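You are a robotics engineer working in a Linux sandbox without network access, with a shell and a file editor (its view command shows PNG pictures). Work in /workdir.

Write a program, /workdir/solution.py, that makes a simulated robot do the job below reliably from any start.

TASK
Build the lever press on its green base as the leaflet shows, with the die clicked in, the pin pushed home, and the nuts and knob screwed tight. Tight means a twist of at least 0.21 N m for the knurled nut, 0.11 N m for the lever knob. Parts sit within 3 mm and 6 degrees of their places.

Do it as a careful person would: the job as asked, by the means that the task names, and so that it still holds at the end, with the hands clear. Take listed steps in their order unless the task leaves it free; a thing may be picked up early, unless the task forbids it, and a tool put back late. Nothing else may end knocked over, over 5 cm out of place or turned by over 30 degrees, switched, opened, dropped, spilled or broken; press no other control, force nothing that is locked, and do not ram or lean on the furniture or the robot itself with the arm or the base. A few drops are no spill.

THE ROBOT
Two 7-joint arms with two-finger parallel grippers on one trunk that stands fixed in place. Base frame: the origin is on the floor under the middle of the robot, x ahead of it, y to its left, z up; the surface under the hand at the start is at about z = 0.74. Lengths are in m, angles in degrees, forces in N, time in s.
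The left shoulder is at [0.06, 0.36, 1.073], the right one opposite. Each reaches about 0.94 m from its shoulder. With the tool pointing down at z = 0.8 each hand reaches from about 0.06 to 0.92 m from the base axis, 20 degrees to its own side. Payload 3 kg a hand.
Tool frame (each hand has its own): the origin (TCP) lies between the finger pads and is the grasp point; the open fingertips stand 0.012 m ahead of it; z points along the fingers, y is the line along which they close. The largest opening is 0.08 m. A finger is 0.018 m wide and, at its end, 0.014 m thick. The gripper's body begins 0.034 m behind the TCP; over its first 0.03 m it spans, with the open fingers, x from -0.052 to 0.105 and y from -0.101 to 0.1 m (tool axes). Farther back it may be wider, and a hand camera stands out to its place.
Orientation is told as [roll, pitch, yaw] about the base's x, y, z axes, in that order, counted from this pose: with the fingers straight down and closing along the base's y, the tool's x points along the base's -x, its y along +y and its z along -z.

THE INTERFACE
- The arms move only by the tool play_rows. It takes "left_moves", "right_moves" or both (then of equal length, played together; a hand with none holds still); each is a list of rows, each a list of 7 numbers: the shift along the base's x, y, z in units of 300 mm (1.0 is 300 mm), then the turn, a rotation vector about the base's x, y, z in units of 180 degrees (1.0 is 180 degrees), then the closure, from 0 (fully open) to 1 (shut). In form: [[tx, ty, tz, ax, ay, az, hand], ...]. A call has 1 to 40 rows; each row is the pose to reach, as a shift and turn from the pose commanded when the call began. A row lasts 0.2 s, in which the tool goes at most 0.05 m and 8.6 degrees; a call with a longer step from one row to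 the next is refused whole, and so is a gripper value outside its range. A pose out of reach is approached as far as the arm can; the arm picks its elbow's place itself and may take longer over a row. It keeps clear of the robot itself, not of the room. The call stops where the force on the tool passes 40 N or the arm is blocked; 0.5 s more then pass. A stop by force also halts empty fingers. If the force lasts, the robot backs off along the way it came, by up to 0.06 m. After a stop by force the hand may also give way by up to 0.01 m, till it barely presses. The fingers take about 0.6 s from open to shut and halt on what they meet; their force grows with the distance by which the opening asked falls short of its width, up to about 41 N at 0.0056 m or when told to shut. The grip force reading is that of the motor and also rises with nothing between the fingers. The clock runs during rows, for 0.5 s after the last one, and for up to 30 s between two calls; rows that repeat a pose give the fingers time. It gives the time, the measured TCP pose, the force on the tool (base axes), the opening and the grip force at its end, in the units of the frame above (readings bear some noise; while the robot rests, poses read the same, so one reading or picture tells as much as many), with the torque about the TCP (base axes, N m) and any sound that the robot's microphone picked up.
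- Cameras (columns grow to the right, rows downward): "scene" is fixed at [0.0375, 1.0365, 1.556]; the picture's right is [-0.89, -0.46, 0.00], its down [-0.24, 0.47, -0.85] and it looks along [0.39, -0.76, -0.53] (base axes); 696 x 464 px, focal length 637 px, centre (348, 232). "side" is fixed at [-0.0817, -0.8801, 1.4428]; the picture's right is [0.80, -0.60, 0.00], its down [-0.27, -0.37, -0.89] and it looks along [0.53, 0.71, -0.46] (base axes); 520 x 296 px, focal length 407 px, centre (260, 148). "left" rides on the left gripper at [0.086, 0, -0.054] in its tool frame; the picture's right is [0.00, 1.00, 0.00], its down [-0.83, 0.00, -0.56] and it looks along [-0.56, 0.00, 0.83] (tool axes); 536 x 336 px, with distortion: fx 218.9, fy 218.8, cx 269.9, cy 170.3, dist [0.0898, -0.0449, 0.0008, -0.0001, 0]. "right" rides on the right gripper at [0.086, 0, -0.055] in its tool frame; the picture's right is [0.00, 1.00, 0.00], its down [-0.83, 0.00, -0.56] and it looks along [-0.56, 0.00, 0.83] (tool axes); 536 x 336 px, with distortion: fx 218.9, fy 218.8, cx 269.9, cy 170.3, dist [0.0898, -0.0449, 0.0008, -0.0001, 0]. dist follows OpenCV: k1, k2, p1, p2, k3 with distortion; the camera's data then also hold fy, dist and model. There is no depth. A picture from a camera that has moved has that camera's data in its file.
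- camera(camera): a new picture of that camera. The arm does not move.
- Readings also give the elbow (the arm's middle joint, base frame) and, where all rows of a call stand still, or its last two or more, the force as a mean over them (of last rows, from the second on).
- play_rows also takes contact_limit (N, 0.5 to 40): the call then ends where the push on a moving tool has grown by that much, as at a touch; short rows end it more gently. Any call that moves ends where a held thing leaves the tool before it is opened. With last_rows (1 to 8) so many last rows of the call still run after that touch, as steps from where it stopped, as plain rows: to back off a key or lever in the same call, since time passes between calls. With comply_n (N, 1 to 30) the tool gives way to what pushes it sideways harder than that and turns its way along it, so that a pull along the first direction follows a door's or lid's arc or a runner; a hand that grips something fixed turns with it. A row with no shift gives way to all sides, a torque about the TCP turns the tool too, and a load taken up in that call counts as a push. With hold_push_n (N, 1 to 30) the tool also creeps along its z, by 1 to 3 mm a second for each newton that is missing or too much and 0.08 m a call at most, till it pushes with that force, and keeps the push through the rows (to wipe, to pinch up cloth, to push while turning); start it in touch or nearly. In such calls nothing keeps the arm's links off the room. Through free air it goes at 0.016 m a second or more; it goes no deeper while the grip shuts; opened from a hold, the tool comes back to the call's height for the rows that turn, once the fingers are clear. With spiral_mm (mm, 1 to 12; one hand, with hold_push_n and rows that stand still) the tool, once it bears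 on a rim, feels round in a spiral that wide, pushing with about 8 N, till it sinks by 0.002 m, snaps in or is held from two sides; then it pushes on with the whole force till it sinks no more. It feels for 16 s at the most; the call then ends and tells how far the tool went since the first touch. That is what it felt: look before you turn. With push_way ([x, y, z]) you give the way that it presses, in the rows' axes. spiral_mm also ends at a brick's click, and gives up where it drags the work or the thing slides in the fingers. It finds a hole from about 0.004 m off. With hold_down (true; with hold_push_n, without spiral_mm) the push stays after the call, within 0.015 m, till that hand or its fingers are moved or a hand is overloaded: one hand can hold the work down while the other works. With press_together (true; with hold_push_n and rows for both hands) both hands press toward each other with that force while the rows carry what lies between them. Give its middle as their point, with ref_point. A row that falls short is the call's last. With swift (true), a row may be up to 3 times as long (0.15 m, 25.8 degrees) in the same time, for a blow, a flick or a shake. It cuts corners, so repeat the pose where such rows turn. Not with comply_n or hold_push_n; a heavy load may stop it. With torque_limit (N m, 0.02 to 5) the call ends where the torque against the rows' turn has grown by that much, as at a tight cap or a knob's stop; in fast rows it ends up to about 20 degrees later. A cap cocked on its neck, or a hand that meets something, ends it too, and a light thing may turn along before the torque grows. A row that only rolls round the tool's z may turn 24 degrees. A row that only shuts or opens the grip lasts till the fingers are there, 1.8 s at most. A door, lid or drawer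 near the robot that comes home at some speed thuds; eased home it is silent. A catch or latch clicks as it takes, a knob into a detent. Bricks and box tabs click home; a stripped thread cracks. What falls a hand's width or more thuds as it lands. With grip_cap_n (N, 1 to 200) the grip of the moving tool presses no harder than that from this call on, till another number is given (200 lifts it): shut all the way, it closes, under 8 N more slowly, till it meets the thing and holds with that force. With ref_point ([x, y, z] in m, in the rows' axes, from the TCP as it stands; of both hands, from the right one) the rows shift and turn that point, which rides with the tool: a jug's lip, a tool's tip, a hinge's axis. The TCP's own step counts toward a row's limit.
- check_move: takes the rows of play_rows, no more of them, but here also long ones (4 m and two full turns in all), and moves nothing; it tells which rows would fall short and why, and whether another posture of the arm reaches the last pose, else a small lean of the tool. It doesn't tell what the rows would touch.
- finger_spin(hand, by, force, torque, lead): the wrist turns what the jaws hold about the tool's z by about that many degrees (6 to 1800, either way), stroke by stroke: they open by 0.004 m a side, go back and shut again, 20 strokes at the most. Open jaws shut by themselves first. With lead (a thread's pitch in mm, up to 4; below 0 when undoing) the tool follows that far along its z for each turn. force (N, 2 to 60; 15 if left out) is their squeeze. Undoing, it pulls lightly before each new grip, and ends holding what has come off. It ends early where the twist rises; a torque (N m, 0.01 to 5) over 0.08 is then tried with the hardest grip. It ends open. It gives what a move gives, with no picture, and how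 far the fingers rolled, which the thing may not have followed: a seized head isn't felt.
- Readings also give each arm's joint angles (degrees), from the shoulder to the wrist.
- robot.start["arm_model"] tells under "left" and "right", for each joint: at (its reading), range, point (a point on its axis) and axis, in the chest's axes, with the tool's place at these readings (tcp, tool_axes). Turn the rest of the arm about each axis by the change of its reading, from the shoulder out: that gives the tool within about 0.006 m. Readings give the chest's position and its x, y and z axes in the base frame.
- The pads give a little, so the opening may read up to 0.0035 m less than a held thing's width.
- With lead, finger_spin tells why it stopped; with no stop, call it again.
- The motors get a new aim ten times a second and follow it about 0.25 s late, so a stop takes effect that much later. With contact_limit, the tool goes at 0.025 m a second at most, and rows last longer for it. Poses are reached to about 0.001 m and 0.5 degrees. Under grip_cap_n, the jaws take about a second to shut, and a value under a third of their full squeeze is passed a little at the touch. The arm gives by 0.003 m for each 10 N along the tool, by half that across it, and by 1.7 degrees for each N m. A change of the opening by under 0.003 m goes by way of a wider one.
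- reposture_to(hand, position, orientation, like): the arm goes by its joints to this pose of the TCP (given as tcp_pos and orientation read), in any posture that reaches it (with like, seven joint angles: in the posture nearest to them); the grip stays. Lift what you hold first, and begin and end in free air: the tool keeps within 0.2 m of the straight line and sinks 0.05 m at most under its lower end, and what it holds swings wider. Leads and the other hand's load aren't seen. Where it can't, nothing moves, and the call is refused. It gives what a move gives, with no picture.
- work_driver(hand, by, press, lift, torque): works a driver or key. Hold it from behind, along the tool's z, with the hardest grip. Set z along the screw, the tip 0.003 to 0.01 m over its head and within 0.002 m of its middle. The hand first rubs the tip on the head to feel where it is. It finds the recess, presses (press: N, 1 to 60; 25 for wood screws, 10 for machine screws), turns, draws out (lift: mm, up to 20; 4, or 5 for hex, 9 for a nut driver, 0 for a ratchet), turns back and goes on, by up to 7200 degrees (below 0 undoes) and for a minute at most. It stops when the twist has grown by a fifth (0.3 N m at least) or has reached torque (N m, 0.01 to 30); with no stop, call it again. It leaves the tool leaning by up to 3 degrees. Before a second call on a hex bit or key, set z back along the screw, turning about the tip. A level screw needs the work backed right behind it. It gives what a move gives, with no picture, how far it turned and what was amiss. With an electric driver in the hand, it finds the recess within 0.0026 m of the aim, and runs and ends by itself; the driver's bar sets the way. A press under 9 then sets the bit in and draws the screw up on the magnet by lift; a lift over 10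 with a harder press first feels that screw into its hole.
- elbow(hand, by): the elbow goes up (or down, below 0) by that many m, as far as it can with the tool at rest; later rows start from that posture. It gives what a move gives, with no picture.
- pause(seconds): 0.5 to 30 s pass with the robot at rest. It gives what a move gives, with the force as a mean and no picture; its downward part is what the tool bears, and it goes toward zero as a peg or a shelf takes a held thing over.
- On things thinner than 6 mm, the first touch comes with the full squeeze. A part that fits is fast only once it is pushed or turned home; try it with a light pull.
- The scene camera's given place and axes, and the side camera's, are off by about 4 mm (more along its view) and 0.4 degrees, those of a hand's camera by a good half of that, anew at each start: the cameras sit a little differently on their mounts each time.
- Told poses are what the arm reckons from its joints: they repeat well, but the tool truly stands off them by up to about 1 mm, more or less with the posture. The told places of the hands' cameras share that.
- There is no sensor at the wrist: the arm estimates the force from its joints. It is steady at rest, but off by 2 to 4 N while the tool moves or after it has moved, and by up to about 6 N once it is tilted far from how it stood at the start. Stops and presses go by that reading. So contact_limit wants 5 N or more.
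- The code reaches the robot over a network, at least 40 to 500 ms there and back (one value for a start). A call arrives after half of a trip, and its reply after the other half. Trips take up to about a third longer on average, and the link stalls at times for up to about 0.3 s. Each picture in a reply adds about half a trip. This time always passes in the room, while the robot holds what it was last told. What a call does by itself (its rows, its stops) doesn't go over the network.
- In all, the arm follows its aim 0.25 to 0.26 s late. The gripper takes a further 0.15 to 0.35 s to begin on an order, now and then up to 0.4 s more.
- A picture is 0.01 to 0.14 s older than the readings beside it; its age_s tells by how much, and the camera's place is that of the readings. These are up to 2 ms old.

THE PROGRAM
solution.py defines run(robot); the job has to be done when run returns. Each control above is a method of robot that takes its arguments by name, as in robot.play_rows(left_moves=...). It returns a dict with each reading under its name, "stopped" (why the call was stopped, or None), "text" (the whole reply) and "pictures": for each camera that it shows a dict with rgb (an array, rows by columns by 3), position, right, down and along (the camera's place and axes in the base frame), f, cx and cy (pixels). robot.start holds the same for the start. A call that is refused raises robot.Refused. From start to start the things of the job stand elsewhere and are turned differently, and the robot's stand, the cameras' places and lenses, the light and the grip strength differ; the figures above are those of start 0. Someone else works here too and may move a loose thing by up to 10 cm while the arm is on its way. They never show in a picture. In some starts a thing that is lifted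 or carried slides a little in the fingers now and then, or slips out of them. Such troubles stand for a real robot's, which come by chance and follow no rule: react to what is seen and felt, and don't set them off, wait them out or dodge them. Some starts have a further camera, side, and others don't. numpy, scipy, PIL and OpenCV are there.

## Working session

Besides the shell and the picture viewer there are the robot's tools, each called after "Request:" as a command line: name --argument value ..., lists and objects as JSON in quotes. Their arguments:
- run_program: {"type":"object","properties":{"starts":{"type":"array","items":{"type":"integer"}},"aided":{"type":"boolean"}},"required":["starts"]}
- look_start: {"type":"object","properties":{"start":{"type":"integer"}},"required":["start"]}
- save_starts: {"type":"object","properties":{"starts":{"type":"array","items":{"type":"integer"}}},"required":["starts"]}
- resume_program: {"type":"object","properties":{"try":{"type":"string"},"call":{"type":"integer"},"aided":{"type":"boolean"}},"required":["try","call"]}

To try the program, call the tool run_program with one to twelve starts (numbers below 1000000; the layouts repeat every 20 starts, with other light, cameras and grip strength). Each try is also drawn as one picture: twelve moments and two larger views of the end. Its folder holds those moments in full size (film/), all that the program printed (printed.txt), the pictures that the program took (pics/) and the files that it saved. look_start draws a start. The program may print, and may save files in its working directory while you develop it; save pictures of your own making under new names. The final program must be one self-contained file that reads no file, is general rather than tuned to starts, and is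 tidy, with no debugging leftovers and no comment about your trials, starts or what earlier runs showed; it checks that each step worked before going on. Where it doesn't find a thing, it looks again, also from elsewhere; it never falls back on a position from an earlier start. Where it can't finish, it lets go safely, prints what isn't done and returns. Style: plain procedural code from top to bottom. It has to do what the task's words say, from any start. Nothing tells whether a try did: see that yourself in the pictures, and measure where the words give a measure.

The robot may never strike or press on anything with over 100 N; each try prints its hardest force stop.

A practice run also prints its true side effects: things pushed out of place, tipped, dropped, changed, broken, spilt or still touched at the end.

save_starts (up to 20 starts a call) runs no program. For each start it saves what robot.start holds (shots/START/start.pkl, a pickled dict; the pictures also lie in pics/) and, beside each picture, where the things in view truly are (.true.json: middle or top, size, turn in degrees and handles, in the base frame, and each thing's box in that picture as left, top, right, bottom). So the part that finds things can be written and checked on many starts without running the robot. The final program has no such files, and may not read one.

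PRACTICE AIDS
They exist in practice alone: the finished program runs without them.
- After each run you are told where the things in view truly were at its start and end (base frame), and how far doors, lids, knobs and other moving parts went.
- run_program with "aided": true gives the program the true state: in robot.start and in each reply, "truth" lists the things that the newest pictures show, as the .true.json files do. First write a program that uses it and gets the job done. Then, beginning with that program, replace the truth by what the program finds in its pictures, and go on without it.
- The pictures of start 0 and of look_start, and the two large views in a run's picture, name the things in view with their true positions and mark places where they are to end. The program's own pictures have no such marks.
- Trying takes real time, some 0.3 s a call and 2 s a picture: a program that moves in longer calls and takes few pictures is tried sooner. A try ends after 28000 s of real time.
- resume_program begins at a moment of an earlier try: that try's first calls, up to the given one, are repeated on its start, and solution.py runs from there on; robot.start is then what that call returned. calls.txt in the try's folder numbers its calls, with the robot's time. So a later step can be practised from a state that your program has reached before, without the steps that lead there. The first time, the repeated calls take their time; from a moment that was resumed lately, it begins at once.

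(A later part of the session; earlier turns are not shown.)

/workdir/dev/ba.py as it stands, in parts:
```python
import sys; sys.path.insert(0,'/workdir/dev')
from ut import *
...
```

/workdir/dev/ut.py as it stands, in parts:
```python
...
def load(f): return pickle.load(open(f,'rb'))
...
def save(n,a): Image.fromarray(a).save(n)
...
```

View /workdir/v/a.png

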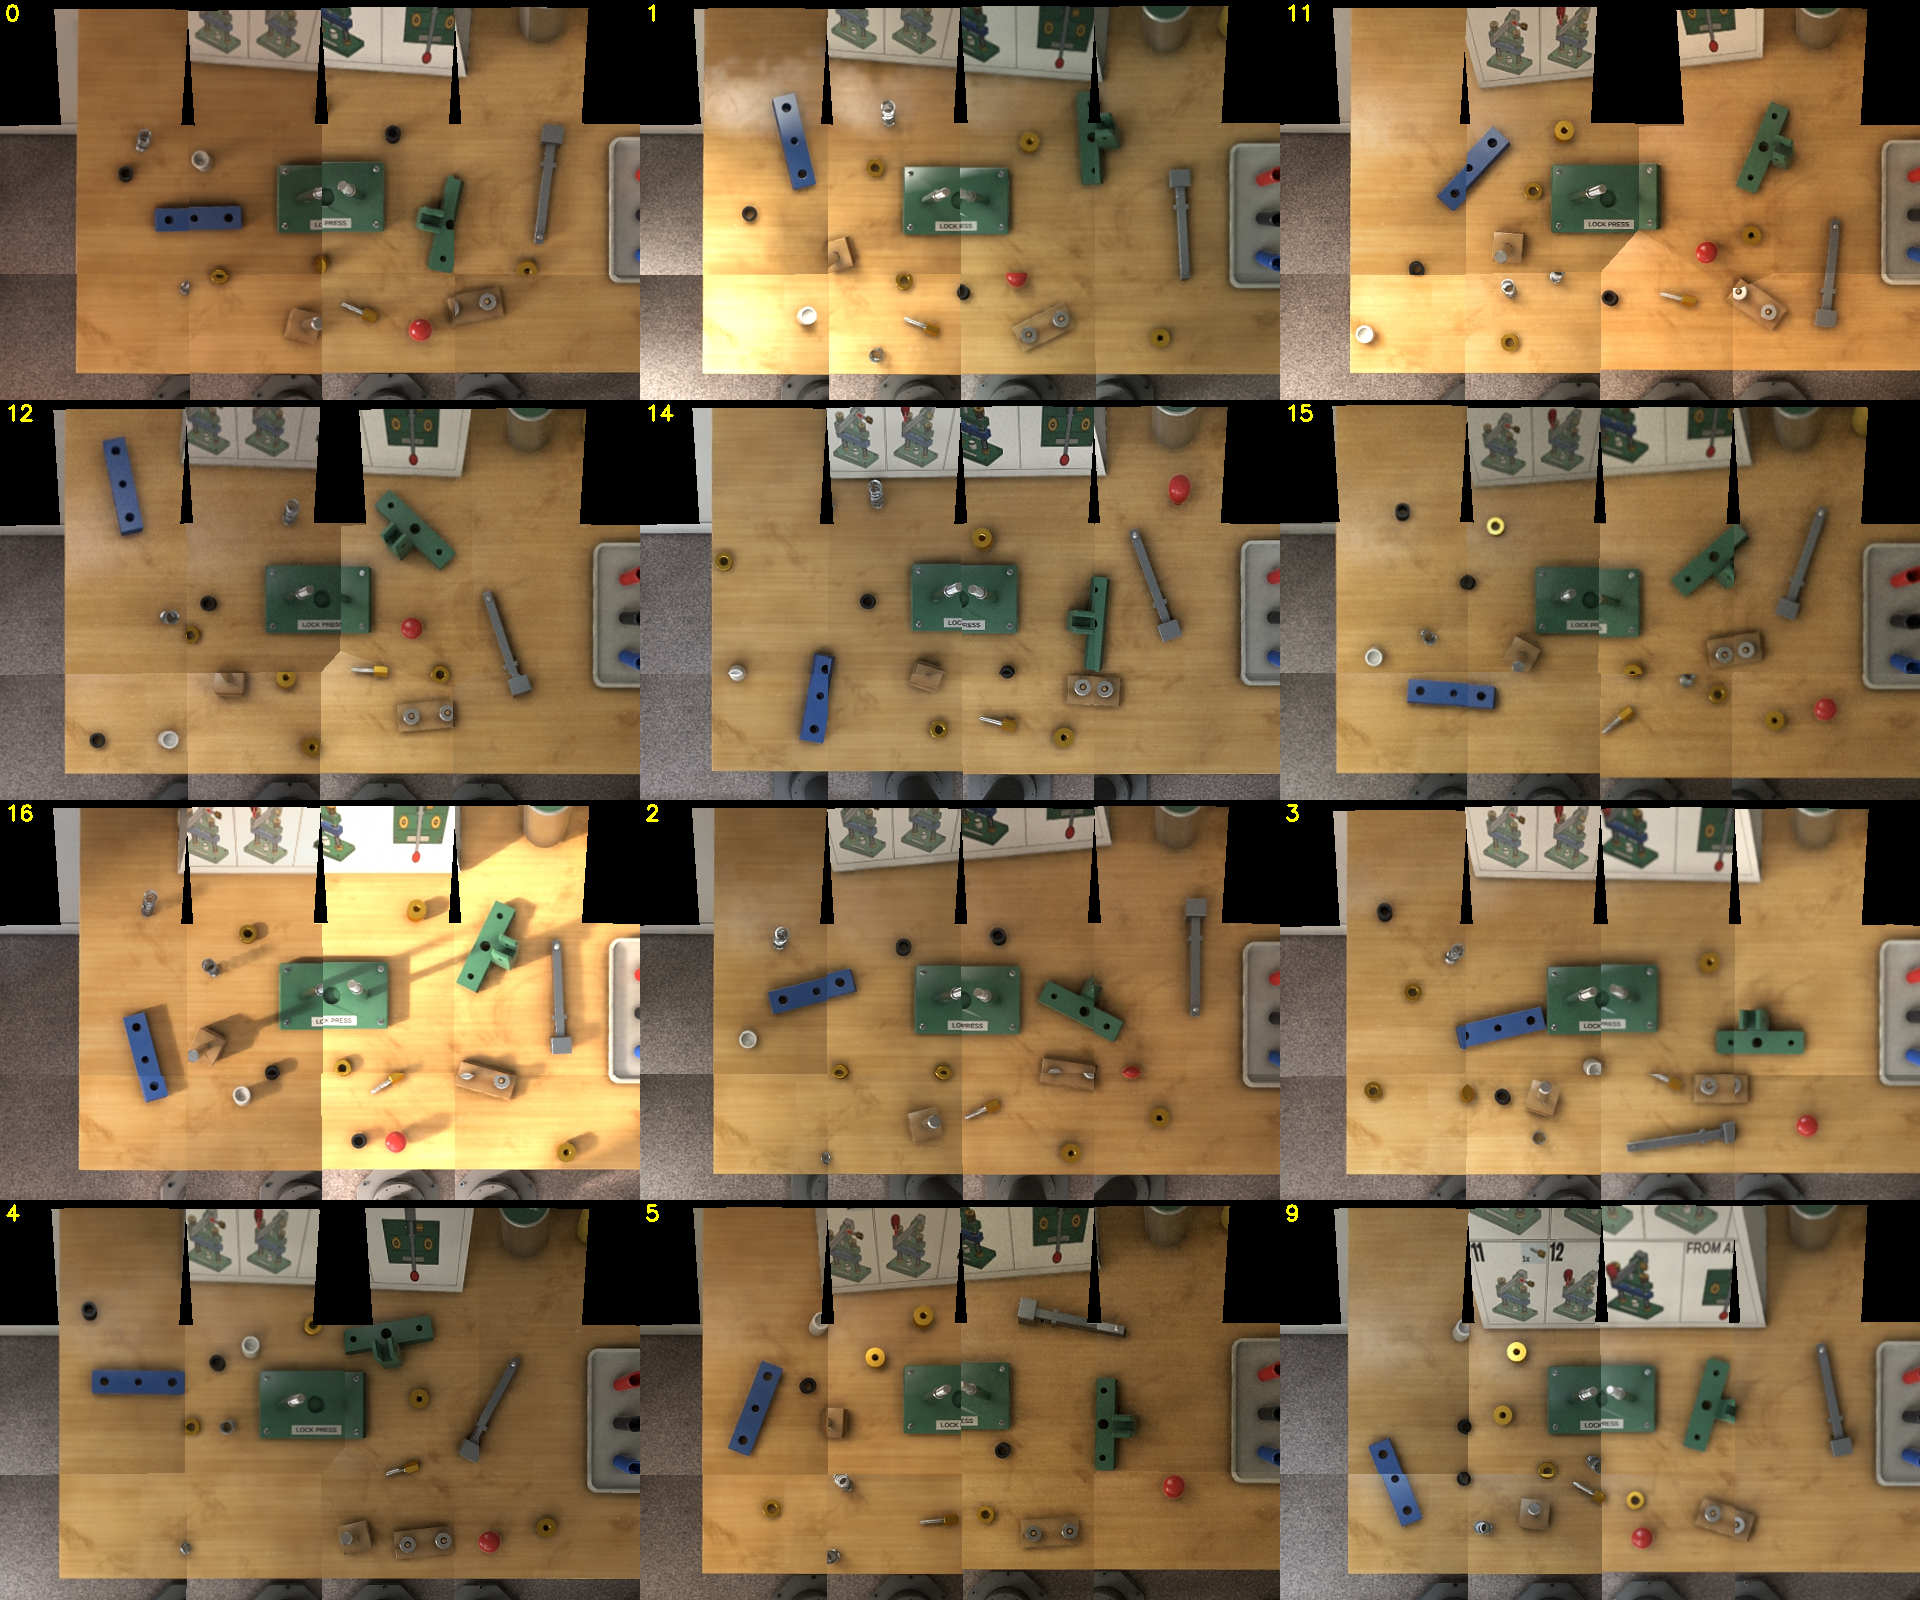

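View /workdir/v/b.png

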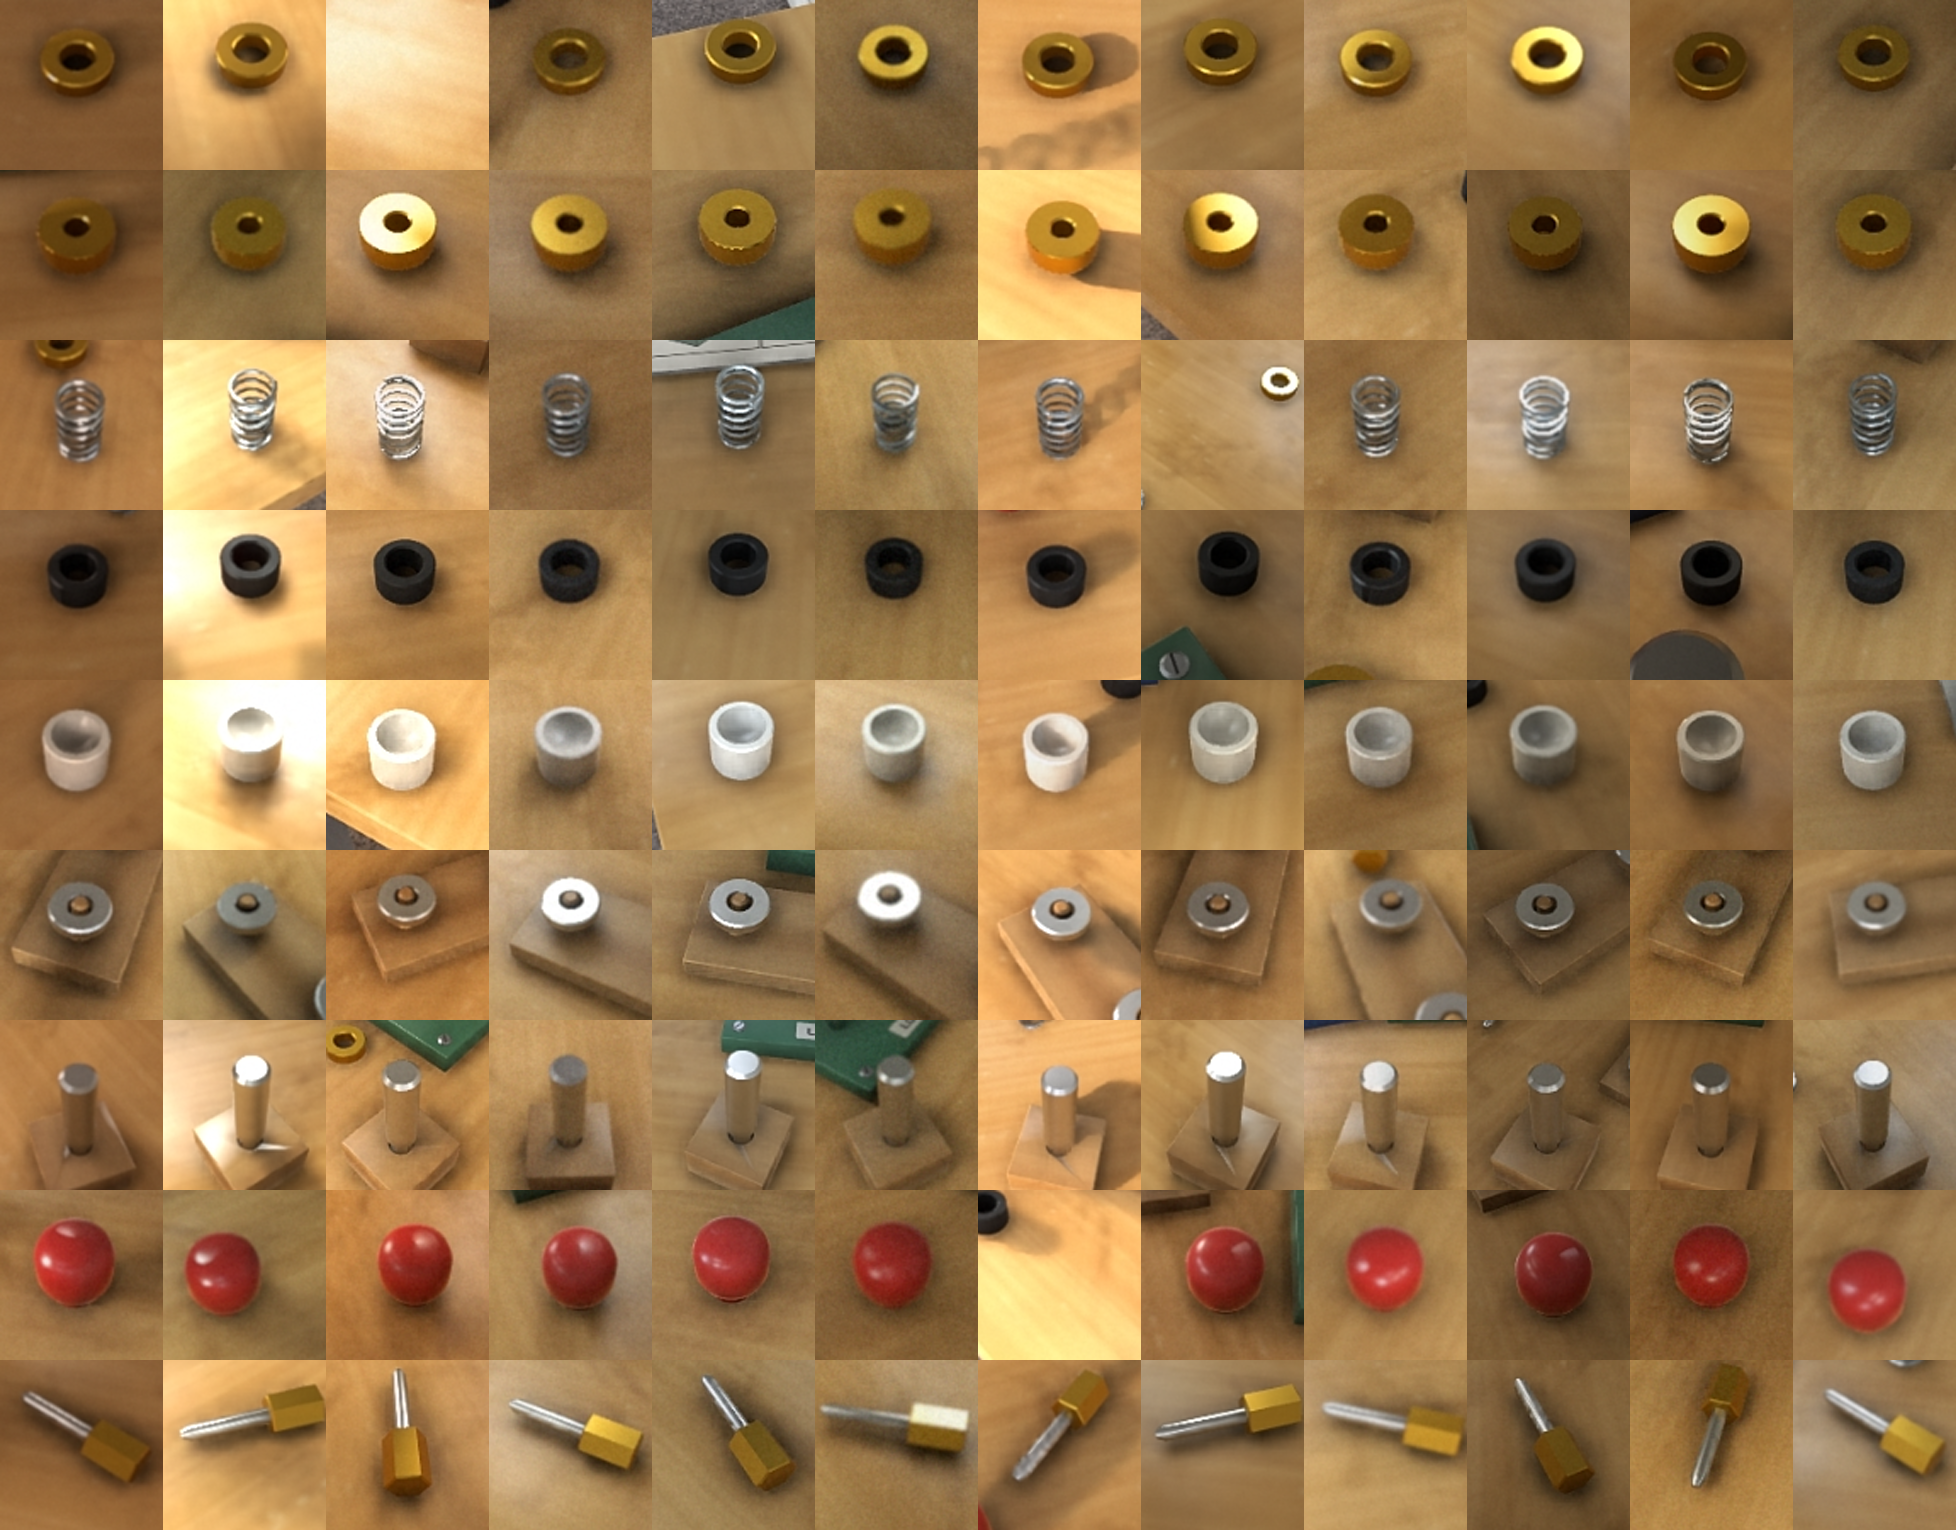

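```bash
cd /workdir; mkdir -p src
cat > src/a_head.py <<'E'
"""Builds the lever press. Lengths are in mm and angles in degrees; a pose is a 4 x 4 matrix."""
import itertools

import cv2
import numpy as np
from scipy.optimize import least_squares
from scipy.spatial import ConvexHull
from scipy.spatial.transform import Rotation

HANDS = ("left", "right")
SIDE = {"left": 1, "right": -1}
OTHER = {"left": "right", "right": "left"}
UP = np.array([0.0, 0.0, 1.0])


# ---------------------------------------------------------------- poses

def frame(x=0.0, y=0.0, z=0.0, yaw=0.0, pitch=0.0, roll=0.0):
    pose = np.eye(4)
    pose[:3, :3] = Rotation.from_euler("xyz", [roll, pitch, yaw], degrees=True).as_matrix()
    pose[:3, 3] = x, y, z
    return pose


FINGERS_DOWN = frame(pitch=180)
inv = np.linalg.inv


def tool_at(point, yaw=0.0, pitch=0.0, roll=0.0):
    return frame(*point, yaw, pitch, roll) @ FINGERS_DOWN


def apply(pose, points):
    return np.asarray(points, float) @ pose[:3, :3].T + pose[:3, 3]


def shifted(pose, by):
    pose = pose.copy()
    pose[:3, 3] += by
    return pose


def twisted(pose, twist, pivot=None):
    """The pose after a turn (twist[3:]) about the pivot and a shift (twist[:3])."""
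    pivot = pose[:3, 3] if pivot is None else pivot
    step = np.eye(4)
    step[:3, :3] = Rotation.from_rotvec(twist[3:], degrees=True).as_matrix()
    step[:3, 3] = pivot - step[:3, :3] @ pivot + twist[:3]
    return step @ pose


def twist_between(start, goal):
    turn = Rotation.from_matrix(goal[:3, :3] @ start[:3, :3].T).as_rotvec(degrees=True)
    return np.r_[goal[:3, 3] - start[:3, 3], turn]


def size(vector):
    return float(np.linalg.norm(vector))


def yaw_of(pose):
    return float(np.degrees(np.arctan2(-pose[0, 1], pose[1, 1])))


def tilt_of(pose):
    return float(np.degrees(np.arccos(np.clip(pose[2, 2], -1, 1))))


def wrapped(angle):
    return (angle + 180) % 360 - 180


# ---------------------------------------------------------------- shapes
# A shape is a list of convex solids and of marks on their faces. Each carries short pieces of its
# edges as rows: middle (3), extent (3), the normals of the faces on both sides (3 + 3), sharpness.

def edge_pieces(a, b, normal_a, normal_b, sharp):
    count = max(1, round(size(b - a) / 2.0))
    return [np.r_[a + (b - a) * (k + 0.5) / count, (b - a) / count, normal_a, normal_b, sharp]
            for k in range(count)]


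def solid(corners, colour=None, crease=0.5):
    corners = np.asarray(corners, float)
    hull = ConvexHull(corners)
    normals = hull.equations[:, :3]
    pieces = []
    for face, neighbours in enumerate(hull.neighbors):
        for k, other in enumerate(neighbours):
            bend = normals[face] @ normals[other]
            if other > face and bend < 0.99999:
                a, b = corners[np.delete(hull.simplices[face], k)]
                pieces += edge_pieces(a, b, normals[face], normals[other], crease * (bend < 0.8))
    return {"edges": np.array(pieces), "planes": np.unique(hull.equations.round(6), axis=0),
            "corners": corners[hull.vertices], "colour": colour}


def box(xs, ys, zs, colour=None, crease=0.5):
    return solid(list(itertools.product(xs, ys, zs)), colour, crease)


def circle(radius, z, x=0.0, y=0.0, sides=36):
    angles = np.arange(sides) * 2 * np.pi / sides
    return np.c_[x + radius * np.cos(angles), y + radius * np.sin(angles), np.full(sides, z)]


def turned(profile, colour=None, x=0.0, y=0.0, crease=0.5):
    return solid(np.vstack([circle(radius, z, x, y) for radius, z in profile]), colour, crease)


def mark(outline, normal=UP, weight=1.0):
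    outline = np.asarray(outline, float)
    pieces = []
    for a, b in zip(outline, np.roll(outline, -1, axis=0)):
        pieces += edge_pieces(a, b, normal, normal, weight)
    return {"edges": np.array(pieces)}


E
cat > src/c_vision.py <<'E'
# ---------------------------------------------------------------- pictures

def project(view, points):
    local = (np.asarray(points, float) - view["pose"][:3, 3]) @ view["pose"][:3, :3]
    depth = np.maximum(local[..., 2], 1e-3)
    x, y = local[..., 0] / depth, local[..., 1] / depth
    k1, k2, p1, p2, k3 = view["dist"]
    r2 = np.minimum(x * x + y * y, 2.5)
    radial = 1 + r2 * (k1 + r2 * (k2 + r2 * k3)) + 2 * np.clip(p1 * y + p2 * x, -0.1, 0.1)
    return np.stack([x * radial + p2 * r2, y * radial + p1 * r2], -1) * view["focal"] + view["centre"]


def finger_mask(view, opening):
    """1 where the picture shows the room, 0 on the fingers and along its border."""
    mask = np.zeros(view["rgb"].shape[:2], np.uint8)
    mask[1:-1, 1:-1] = 1
    for side, piece in itertools.product((1, -1), FINGER):
        corners = apply(view["tool"], (piece["corners"] + [0, opening / 2, 0]) * [1, side, 1])
        cv2.fillConvexPoly(mask, cv2.convexHull(project(view, corners).round().astype(np.int32)), 0)
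    return cv2.erode(mask, np.ones((5, 5), np.uint8)).astype(np.float32)


def make_view(picture, tcp, opening, mount):
    """A hand camera's picture with its pose and its edge map."""
    axes = np.column_stack([picture["right"], picture["down"], picture["along"]])
    tool = frame(*tcp)
    tool[:3, :3] = Rotation.from_matrix(axes).as_matrix() @ NOMINAL_MOUNT[:3, :3].T
    rgb = cv2.GaussianBlur(np.asarray(picture["rgb"], np.float32), (0, 0), 0.6)
    tones = cv2.transform(rgb, np.array([[0.33, 0.34, 0.33], [1.2, -1.2, 0], [-0.7, -0.7, 1.4]]))
    light = cv2.GaussianBlur(tones[..., 0], (0, 0), 6) + 25
    gx = cv2.Scharr(tones, -1, 1, 0) / 32 / light[..., None]
    gy = cv2.Scharr(tones, -1, 0, 1) / 32 / light[..., None]
    xx, yy, xy = (gx * gx).sum(2), (gy * gy).sum(2), (gx * gy).sum(2)
    floor = max(0.03 ** 2, 3 * float(np.median(xx + yy)))
    view = {"tool": tool, "pose": tool @ mount, "rgb": rgb, "tones": tones, "light": light,
            "slopes": np.dstack([xx - yy, 2 * xy]) / (xx + yy + floor)[..., None],
            "focal": np.array([picture["f"], picture.get("fy", picture["f"])]),
            "centre": np.array([picture["cx"], picture["cy"]]),
            "dist": picture.get("dist", np.zeros(5)), "opening": opening}
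    view["mask"] = finger_mask(view, opening)
    return view


def sample(image, pixels, method=cv2.INTER_LINEAR):
    grid = np.clip(pixels, -9, 9999).astype(np.float32)
    if grid.ndim == 2:
        return cv2.remap(image, grid[None], None, method)[0]
    return cv2.remap(image, grid, None, method)


def hidden(shape, points, eye):
    """Which points the shape's solids hide from the eye (all in the shape's frame)."""
    rays = eye - points
    rays /= np.linalg.norm(rays, axis=1, keepdims=True)
    covered = np.zeros(len(points), bool)
    for piece in shape:
        if "planes" in piece:
            height = points @ piece["planes"][:, :3].T + piece["planes"][:, 3] + 0.05
            rate = rays @ piece["planes"][:, :3].T + 1e-12
            enter = np.where(rate < 0, -height / rate, 0).max(1)
            leave = np.where(rate > 0, -height / rate, 1e9).min(1)
            covered |= np.maximum(enter, 0) < leave
    return covered


def outline(view, shape, pose, others=()):
    """The edges of a shape that a view shows: points, their normals in the picture, weights."""
    eye = apply(inv(pose), view["pose"][:3, 3])
    edges = np.vstack([piece["edges"] for piece in shape])
    sight = eye - edges[:, :3]
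    front_a, front_b = (sight * edges[:, 6:9]).sum(1) > 0, (sight * edges[:, 9:12]).sum(1) > 0
    weights = np.where(front_a != front_b, 1.0, edges[:, 12] * front_a)
    edges, weights = edges[weights > 0], weights[weights > 0]
    points = apply(pose, edges[:, :3])
    keep = ~hidden(shape, edges[:, :3], eye)
    for other, place in others:
        keep &= ~hidden(other, apply(inv(place), points), apply(inv(place), view["pose"][:3, 3]))
    pixels = project(view, points)
    along = (project(view, points + 0.01 * edges[:, 3:6] @ pose[:3, :3].T) - pixels) * 100
    length = np.linalg.norm(along, axis=1) + 1e-9
    keep &= sample(view["mask"], pixels) > 0.99
    return points[keep], (along[:, ::-1] * [1, -1] / length[:, None])[keep], (weights * length)[keep]


def agreement(view, pixels, normals):
    """How well the picture's edges run as expected at these pixels, from -1 to 1."""
    doubled = np.c_[normals[:, 0] ** 2 - normals[:, 1] ** 2, 2 * normals[:, 0] * normals[:, 1]]
    return (sample(view["slopes"], pixels) * doubled).sum(-1)


def edge_offsets(view, pixels, normals, reach):
    """How far along its normal each pixel lies from the likeliest edge, and that edge's strength."""
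    steps = np.arange(-reach - 0.75, reach + 0.76, 0.25)
    lines = pixels[:, None] + steps[:, None] * normals[:, None]
    beside = normals[:, None, ::-1] * [0.8, -0.8]
    profile = sum(sample(view["tones"], lines + k * beside, cv2.INTER_CUBIC) for k in (-1, 0, 1)) / 3
    slope = np.linalg.norm(profile[:, 4:] - profile[:, :-4], axis=2)
    slope /= sample(view["light"], pixels)[:, None] + 1
    before, here, after, steps = slope[:, :-2], slope[:, 1:-1], slope[:, 2:], steps[3:-3]
    merit = here * (here >= before) * (here > after) * np.exp(-0.7 * (steps / reach) ** 2)
    best = np.arange(len(pixels)), merit.argmax(1)
    bend = np.minimum(before[best] - 2 * here[best] + after[best], -1e-9)
    offsets = steps[best[1]] + np.clip(0.125 * (before[best] - after[best]) / bend, -0.2, 0.2)
    return offsets, (merit[best] > 0) * here[best] ** 2 / (here[best] ** 2 + 0.05 ** 2)


def shift_grid(reach, step, axes=((1, 0, 0), (0, 1, 0))):
    ticks = np.arange(-reach, reach + 1e-6, step)
    grid = np.array(list(itertools.product(ticks, repeat=len(axes))))
    return grid[np.linalg.norm(grid, axis=1) <= reach * 1.05] @ np.array(axes, float)


def search(views, shape, poses, shifts=np.zeros((1, 3)), others=()):
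    """The best of the poses, each tried with all shifts, and its edge score."""
    best = poses[0], -1.0
    for pose in poses:
        total, weight = np.zeros(len(shifts)), 10.0
        for view in views:
            points, normals, weights = outline(view, shape, pose, others)
            if len(points):
                pixels = project(view, points)
                rates = np.stack([project(view, points + axis) - pixels for axis in np.eye(3)])
                total += agreement(view, pixels + np.tensordot(shifts, rates, 1), normals) @ weights
                weight += weights.sum()
        if total.max() / weight > best[1]:
            best = shifted(pose, shifts[total.argmax()]), total.max() / weight
    return best


def refine(views, shape, pose, freedoms, others=(), reaches=(3, 2, 1.5, 1.5), pivot=None):
    """Fits the pose to the edges. Each freedom is a twist about as large as it is uncertain."""
    start, freedoms = pose, np.asarray(freedoms, float)
    pivot = pose[:3, 3] if pivot is None else pivot
    amounts = np.zeros(len(freedoms))
    for reach in reaches:
        rows = []
        for view in views:
            points, normals, weights = outline(view, shape, pose, others)
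            if len(points):
                pixels = project(view, points)
                offsets, strength = edge_offsets(view, pixels, normals, reach)
                moves = [f[:3] + np.cross(np.radians(f[3:]), points - pivot) for f in freedoms]
                rates = [((project(view, points + m / 100) - pixels) * normals).sum(1) * 100 for m in moves]
                rows.append(np.column_stack(rates + [offsets, weights * strength]))
        if not rows:
            break
        rows = np.vstack(rows)
        rates, offsets, step = rows[:, :-2], rows[:, -2], np.zeros(len(freedoms))
        for scale in (reach, reach / 2, reach / 3, reach / 3):
            trust = rows[:, -1] / (1 + ((offsets - rates @ step) / scale) ** 2) ** 2
            step = np.linalg.solve((rates.T * trust) @ rates + np.eye(len(step)),
                                   (rates.T * trust) @ offsets - amounts)
        amounts += step
        pose = twisted(start, amounts @ freedoms, pivot)
    return search(views, shape, [pose], others=others)


def freedom(x=0.0, y=0.0, z=0.0, roll=0.0, pitch=0.0, yaw=0.0, axes=np.eye(4)):
    twists = np.diag([x, y, z, roll, pitch, yaw]) @ np.kron(np.eye(2), axes[:3, :3].T)
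    return twists[twists.any(1)]


E
cat > src/b_kit.py <<'E'
NOMINAL_MOUNT = frame(86, 0, -55, pitch=-34.23) @ frame(yaw=90)
FINGER = [box((-9, 9), (0, 15), (-10, 9)),
          solid([(x, y, z) for x in (-10.5, 10.5) for y, z in ((9, -9), (15, 9), (15, -37), (27, -37))]),
          box((-11, 11), (0, 27), (-45, -36))]
E
cat > dev/off.py <<'E'
import os; os.environ['OMP_NUM_THREADS']='1'; os.environ['OPENBLAS_NUM_THREADS']='1'
import sys,glob,pickle,time
sys.path.insert(0,'/workdir/dev')
from ut import load,save,grid
for f in sorted(glob.glob('/workdir/src/*.py')): exec(compile(open(f).read(),f,'exec'))
np.set_printoptions(precision=2,suppress=True,linewidth=170)
def mkview(f,mount=None):
    p=load(f); h=p.get('hand') or ('left' if 'left' in os.path.basename(f) else 'right')
    v=make_view(p,p['tcp'][0]*1000,p['read'][h+'_grip_width']*1000 if 'read' in p else 80,NOMINAL_MOUNT if mount is None else mount[h])
    v['hand']=h; v['thing']=p.get('thing'); v['truth']=p.get('truth'); v['B']=p.get('B'); v['file']=f
    return v
def overlay(v,items,k=4,pad=10,wh=None,others=(),gain=True):
    uv=np.vstack([project(v,outline(v,s,p,others)[0]) if not isinstance(s,np.ndarray) else project(v,s) for s,p in items])
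    if len(uv)==0: return np.zeros((10,10,3),np.uint8)
    lo=(uv.min(0)-pad).astype(int); hi=(uv.max(0)+pad).astype(int)
    if wh: lo=((lo+hi)/2-np.array(wh)/2).astype(int); hi=lo+wh
    g=min(2,230/np.percentile(v['rgb'][max(lo[1],0):hi[1],max(lo[0],0):hi[0]],98)) if gain else 1
    M=np.array([[k,0,(0.5-lo[0])*k-0.5],[0,k,(0.5-lo[1])*k-0.5]],float)
    im=np.clip(cv2.warpAffine(v['rgb']*np.float32(g),M,tuple(((hi-lo)*k).astype(int)),flags=cv2.INTER_CUBIC),0,255).astype(np.uint8)
    for q in np.round((uv-lo+0.5)*k-1).astype(int): cv2.rectangle(im,tuple(q),tuple(q+1),(255,0,255),-1)
    return np.ascontiguousarray(im[::-1,::-1])
def rectify(v,pose,xs,ys,res):
    x,y=np.meshgrid(np.arange(xs[0],xs[1],res),np.arange(ys[1],ys[0],-res))
    px=project(v,apply(pose,np.stack([x,y,0*x],-1)))
    return sample(v['rgb'],px,cv2.INTER_CUBIC),sample(v['mask'],px)
def ruled(im,xs,ys,res,step=5):
    im=np.clip(im*min(2.2,240/np.percentile(im,98)),0,255).astype(np.uint8).copy()
    for x in range(int(np.ceil(xs[0]/step))*step,int(xs[1]),step):
        for y in range(int(np.ceil(ys[0]/step))*step,int(ys[1]),step):
            cv2.circle(im,(round((x-xs[0])/res),round((ys[1]-y)/res)),1 if x%10==0 and y%10==0 else 0,(0,255,255),-1)
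        if x%10==0: cv2.putText(im,str(x),(round((x-xs[0])/res)-8,10),0,0.35,(255,255,255),1)
    for y in range(int(np.ceil(ys[0]/10))*10,int(ys[1]),10): cv2.putText(im,str(y),(0,round((ys[1]-y)/res)+4),0,0.35,(255,255,255),1)
    return im
E
cat > /tmp/i.py <<'E'
exec(open('/workdir/dev/off.py').read())
ims=[]
for side in (1,-1):
  acc=0;n=0
  for i in range(20):
    s=load(f'shots/{i}/start.pkl')
    for h in HANDS:
        v=make_view(s['pictures'][h],np.array(s[h+'_tcp_pos'])*1000,80,NOMINAL_MOUNT)
        P=np.eye(4); P[:3,0]=[0,side,0]; P[:3,1]=[0,0,1]; P[:3,3]=[8.8,side*40,0]
        im=rectify(v,v['tool']@P,(-12,32),(-42,15),0.1)[0]
        acc=acc+im;n+=1
        if i==3 and h=='left': ims.append(ruled(im,(-12,32),(-42,15),0.1))
  ims.append(ruled(acc/n,(-12,32),(-42,15),0.1))
save('v/a.png',grid(ims,4))
E
python3 /tmp/i.py
```

```text
(no output)
```

View /workdir/v/a.png

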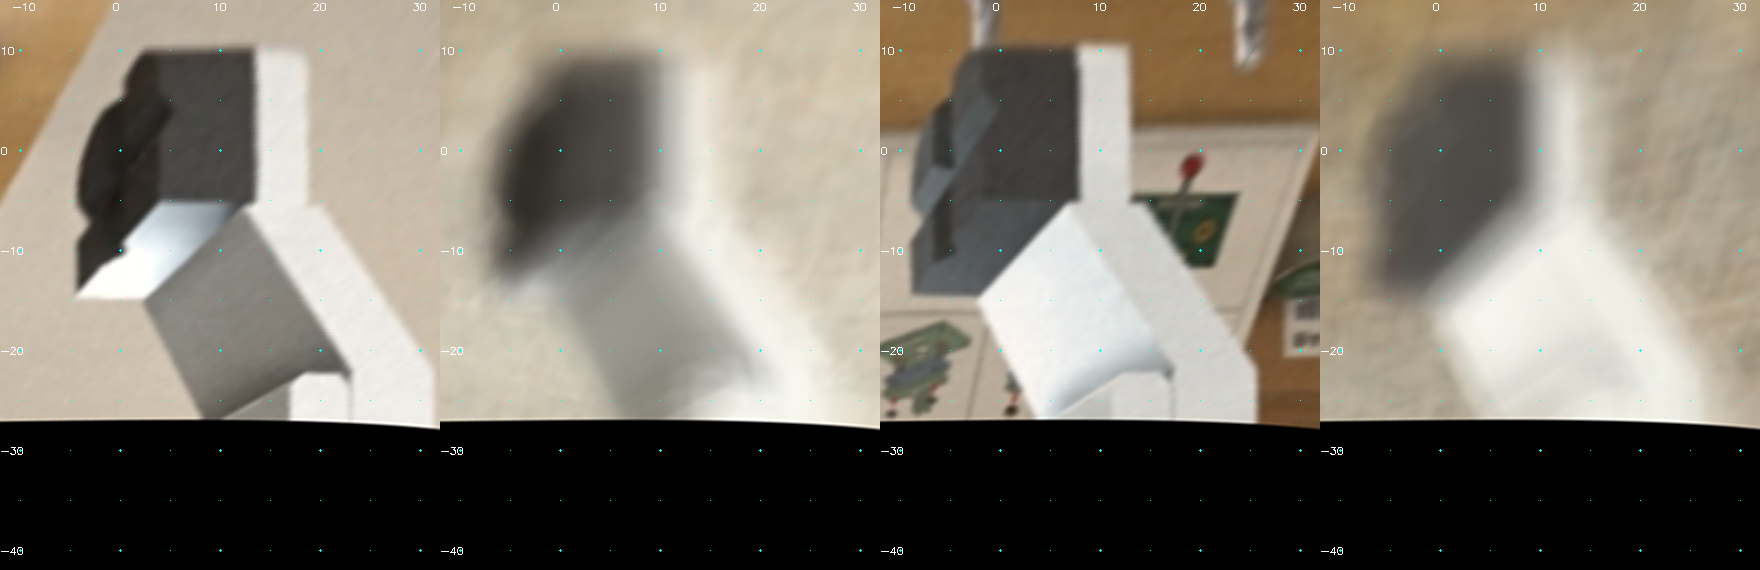

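```bash
cd /workdir; cat > /tmp/i.py <<'E'
exec(open('/workdir/dev/off.py').read())
def M(m): 
    T=np.eye(4); T[:3,:3]=Rotation.from_rotvec(m[3:],degrees=True).as_matrix(); T[:3,3]=m[:3]; return NOMINAL_MOUNT@T
mt={'left':M([0.8,-2.0,3.2,-0.2,-0.09,-0.2]),'right':M([-0.2,1.2,1.9,-0.02,-0.15,-0.06])}
B=frame(495.3,90.2,740)
side=frame(yaw=-90,roll=90)
ims=[]
def add(f,P,xs,ys,res): ims.append(ruled(rectify(mkview(f,mt),P,xs,ys,res)[0],xs,ys,res))
add('runs/004_start2/left03.pkl',B@side,(-65,-25),(0,130),0.17)
add('runs/004_start2/right03.pkl',B@side,(25,65),(0,130),0.17)
a=np.hstack(ims); ims=[]
add('runs/004_start2/left01.pkl',B@frame(z=14,yaw=-90),(-90,90),(-65,65),0.17)
a=np.hstack([a]+ims); ims=[]
L=frame(553,-250,740)
add('runs/003_start2/lever0.pkl',L@frame(z=14),(-90,90),(-20,20),0.17)
add('runs/003_start2/lever2.pkl',L@frame(y=6,roll=90),(-90,90),(-10,35),0.17)
b=np.vstack(ims); ims=[]
G=frame(493,-89,740,yaw=-117+90)@frame(x=-15)
add('runs/003_start2/bridge1.pkl',G@frame(y=14,roll=90),(-10,70),(-15,70),0.17)
b=grid([b[:500],ims[0][:500]],2)[:,:a.shape[1]]; ims=[]
add('runs/003_start2/bridge0.pkl',G@frame(z=14,yaw=-90),(-75,75),(-22,58),0.17)
add('runs/003_start2/bridge0.pkl',G@frame(z=49,yaw=-90),(-30,30),(-22,58),0.17)
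add('runs/004_start2/right03.pkl',G@frame(x=24)@side,(-25,25),(-15,65),0.17)
c=np.hstack([i[:470] for i in ims])
w=min(a.shape[1],b.shape[1],c.shape[1])
save('v/a.png',np.vstack([a[:,:w],b[:,:w],c[:,:w]]))
E
python3 /tmp/i.py
```

```text
(no output)
```

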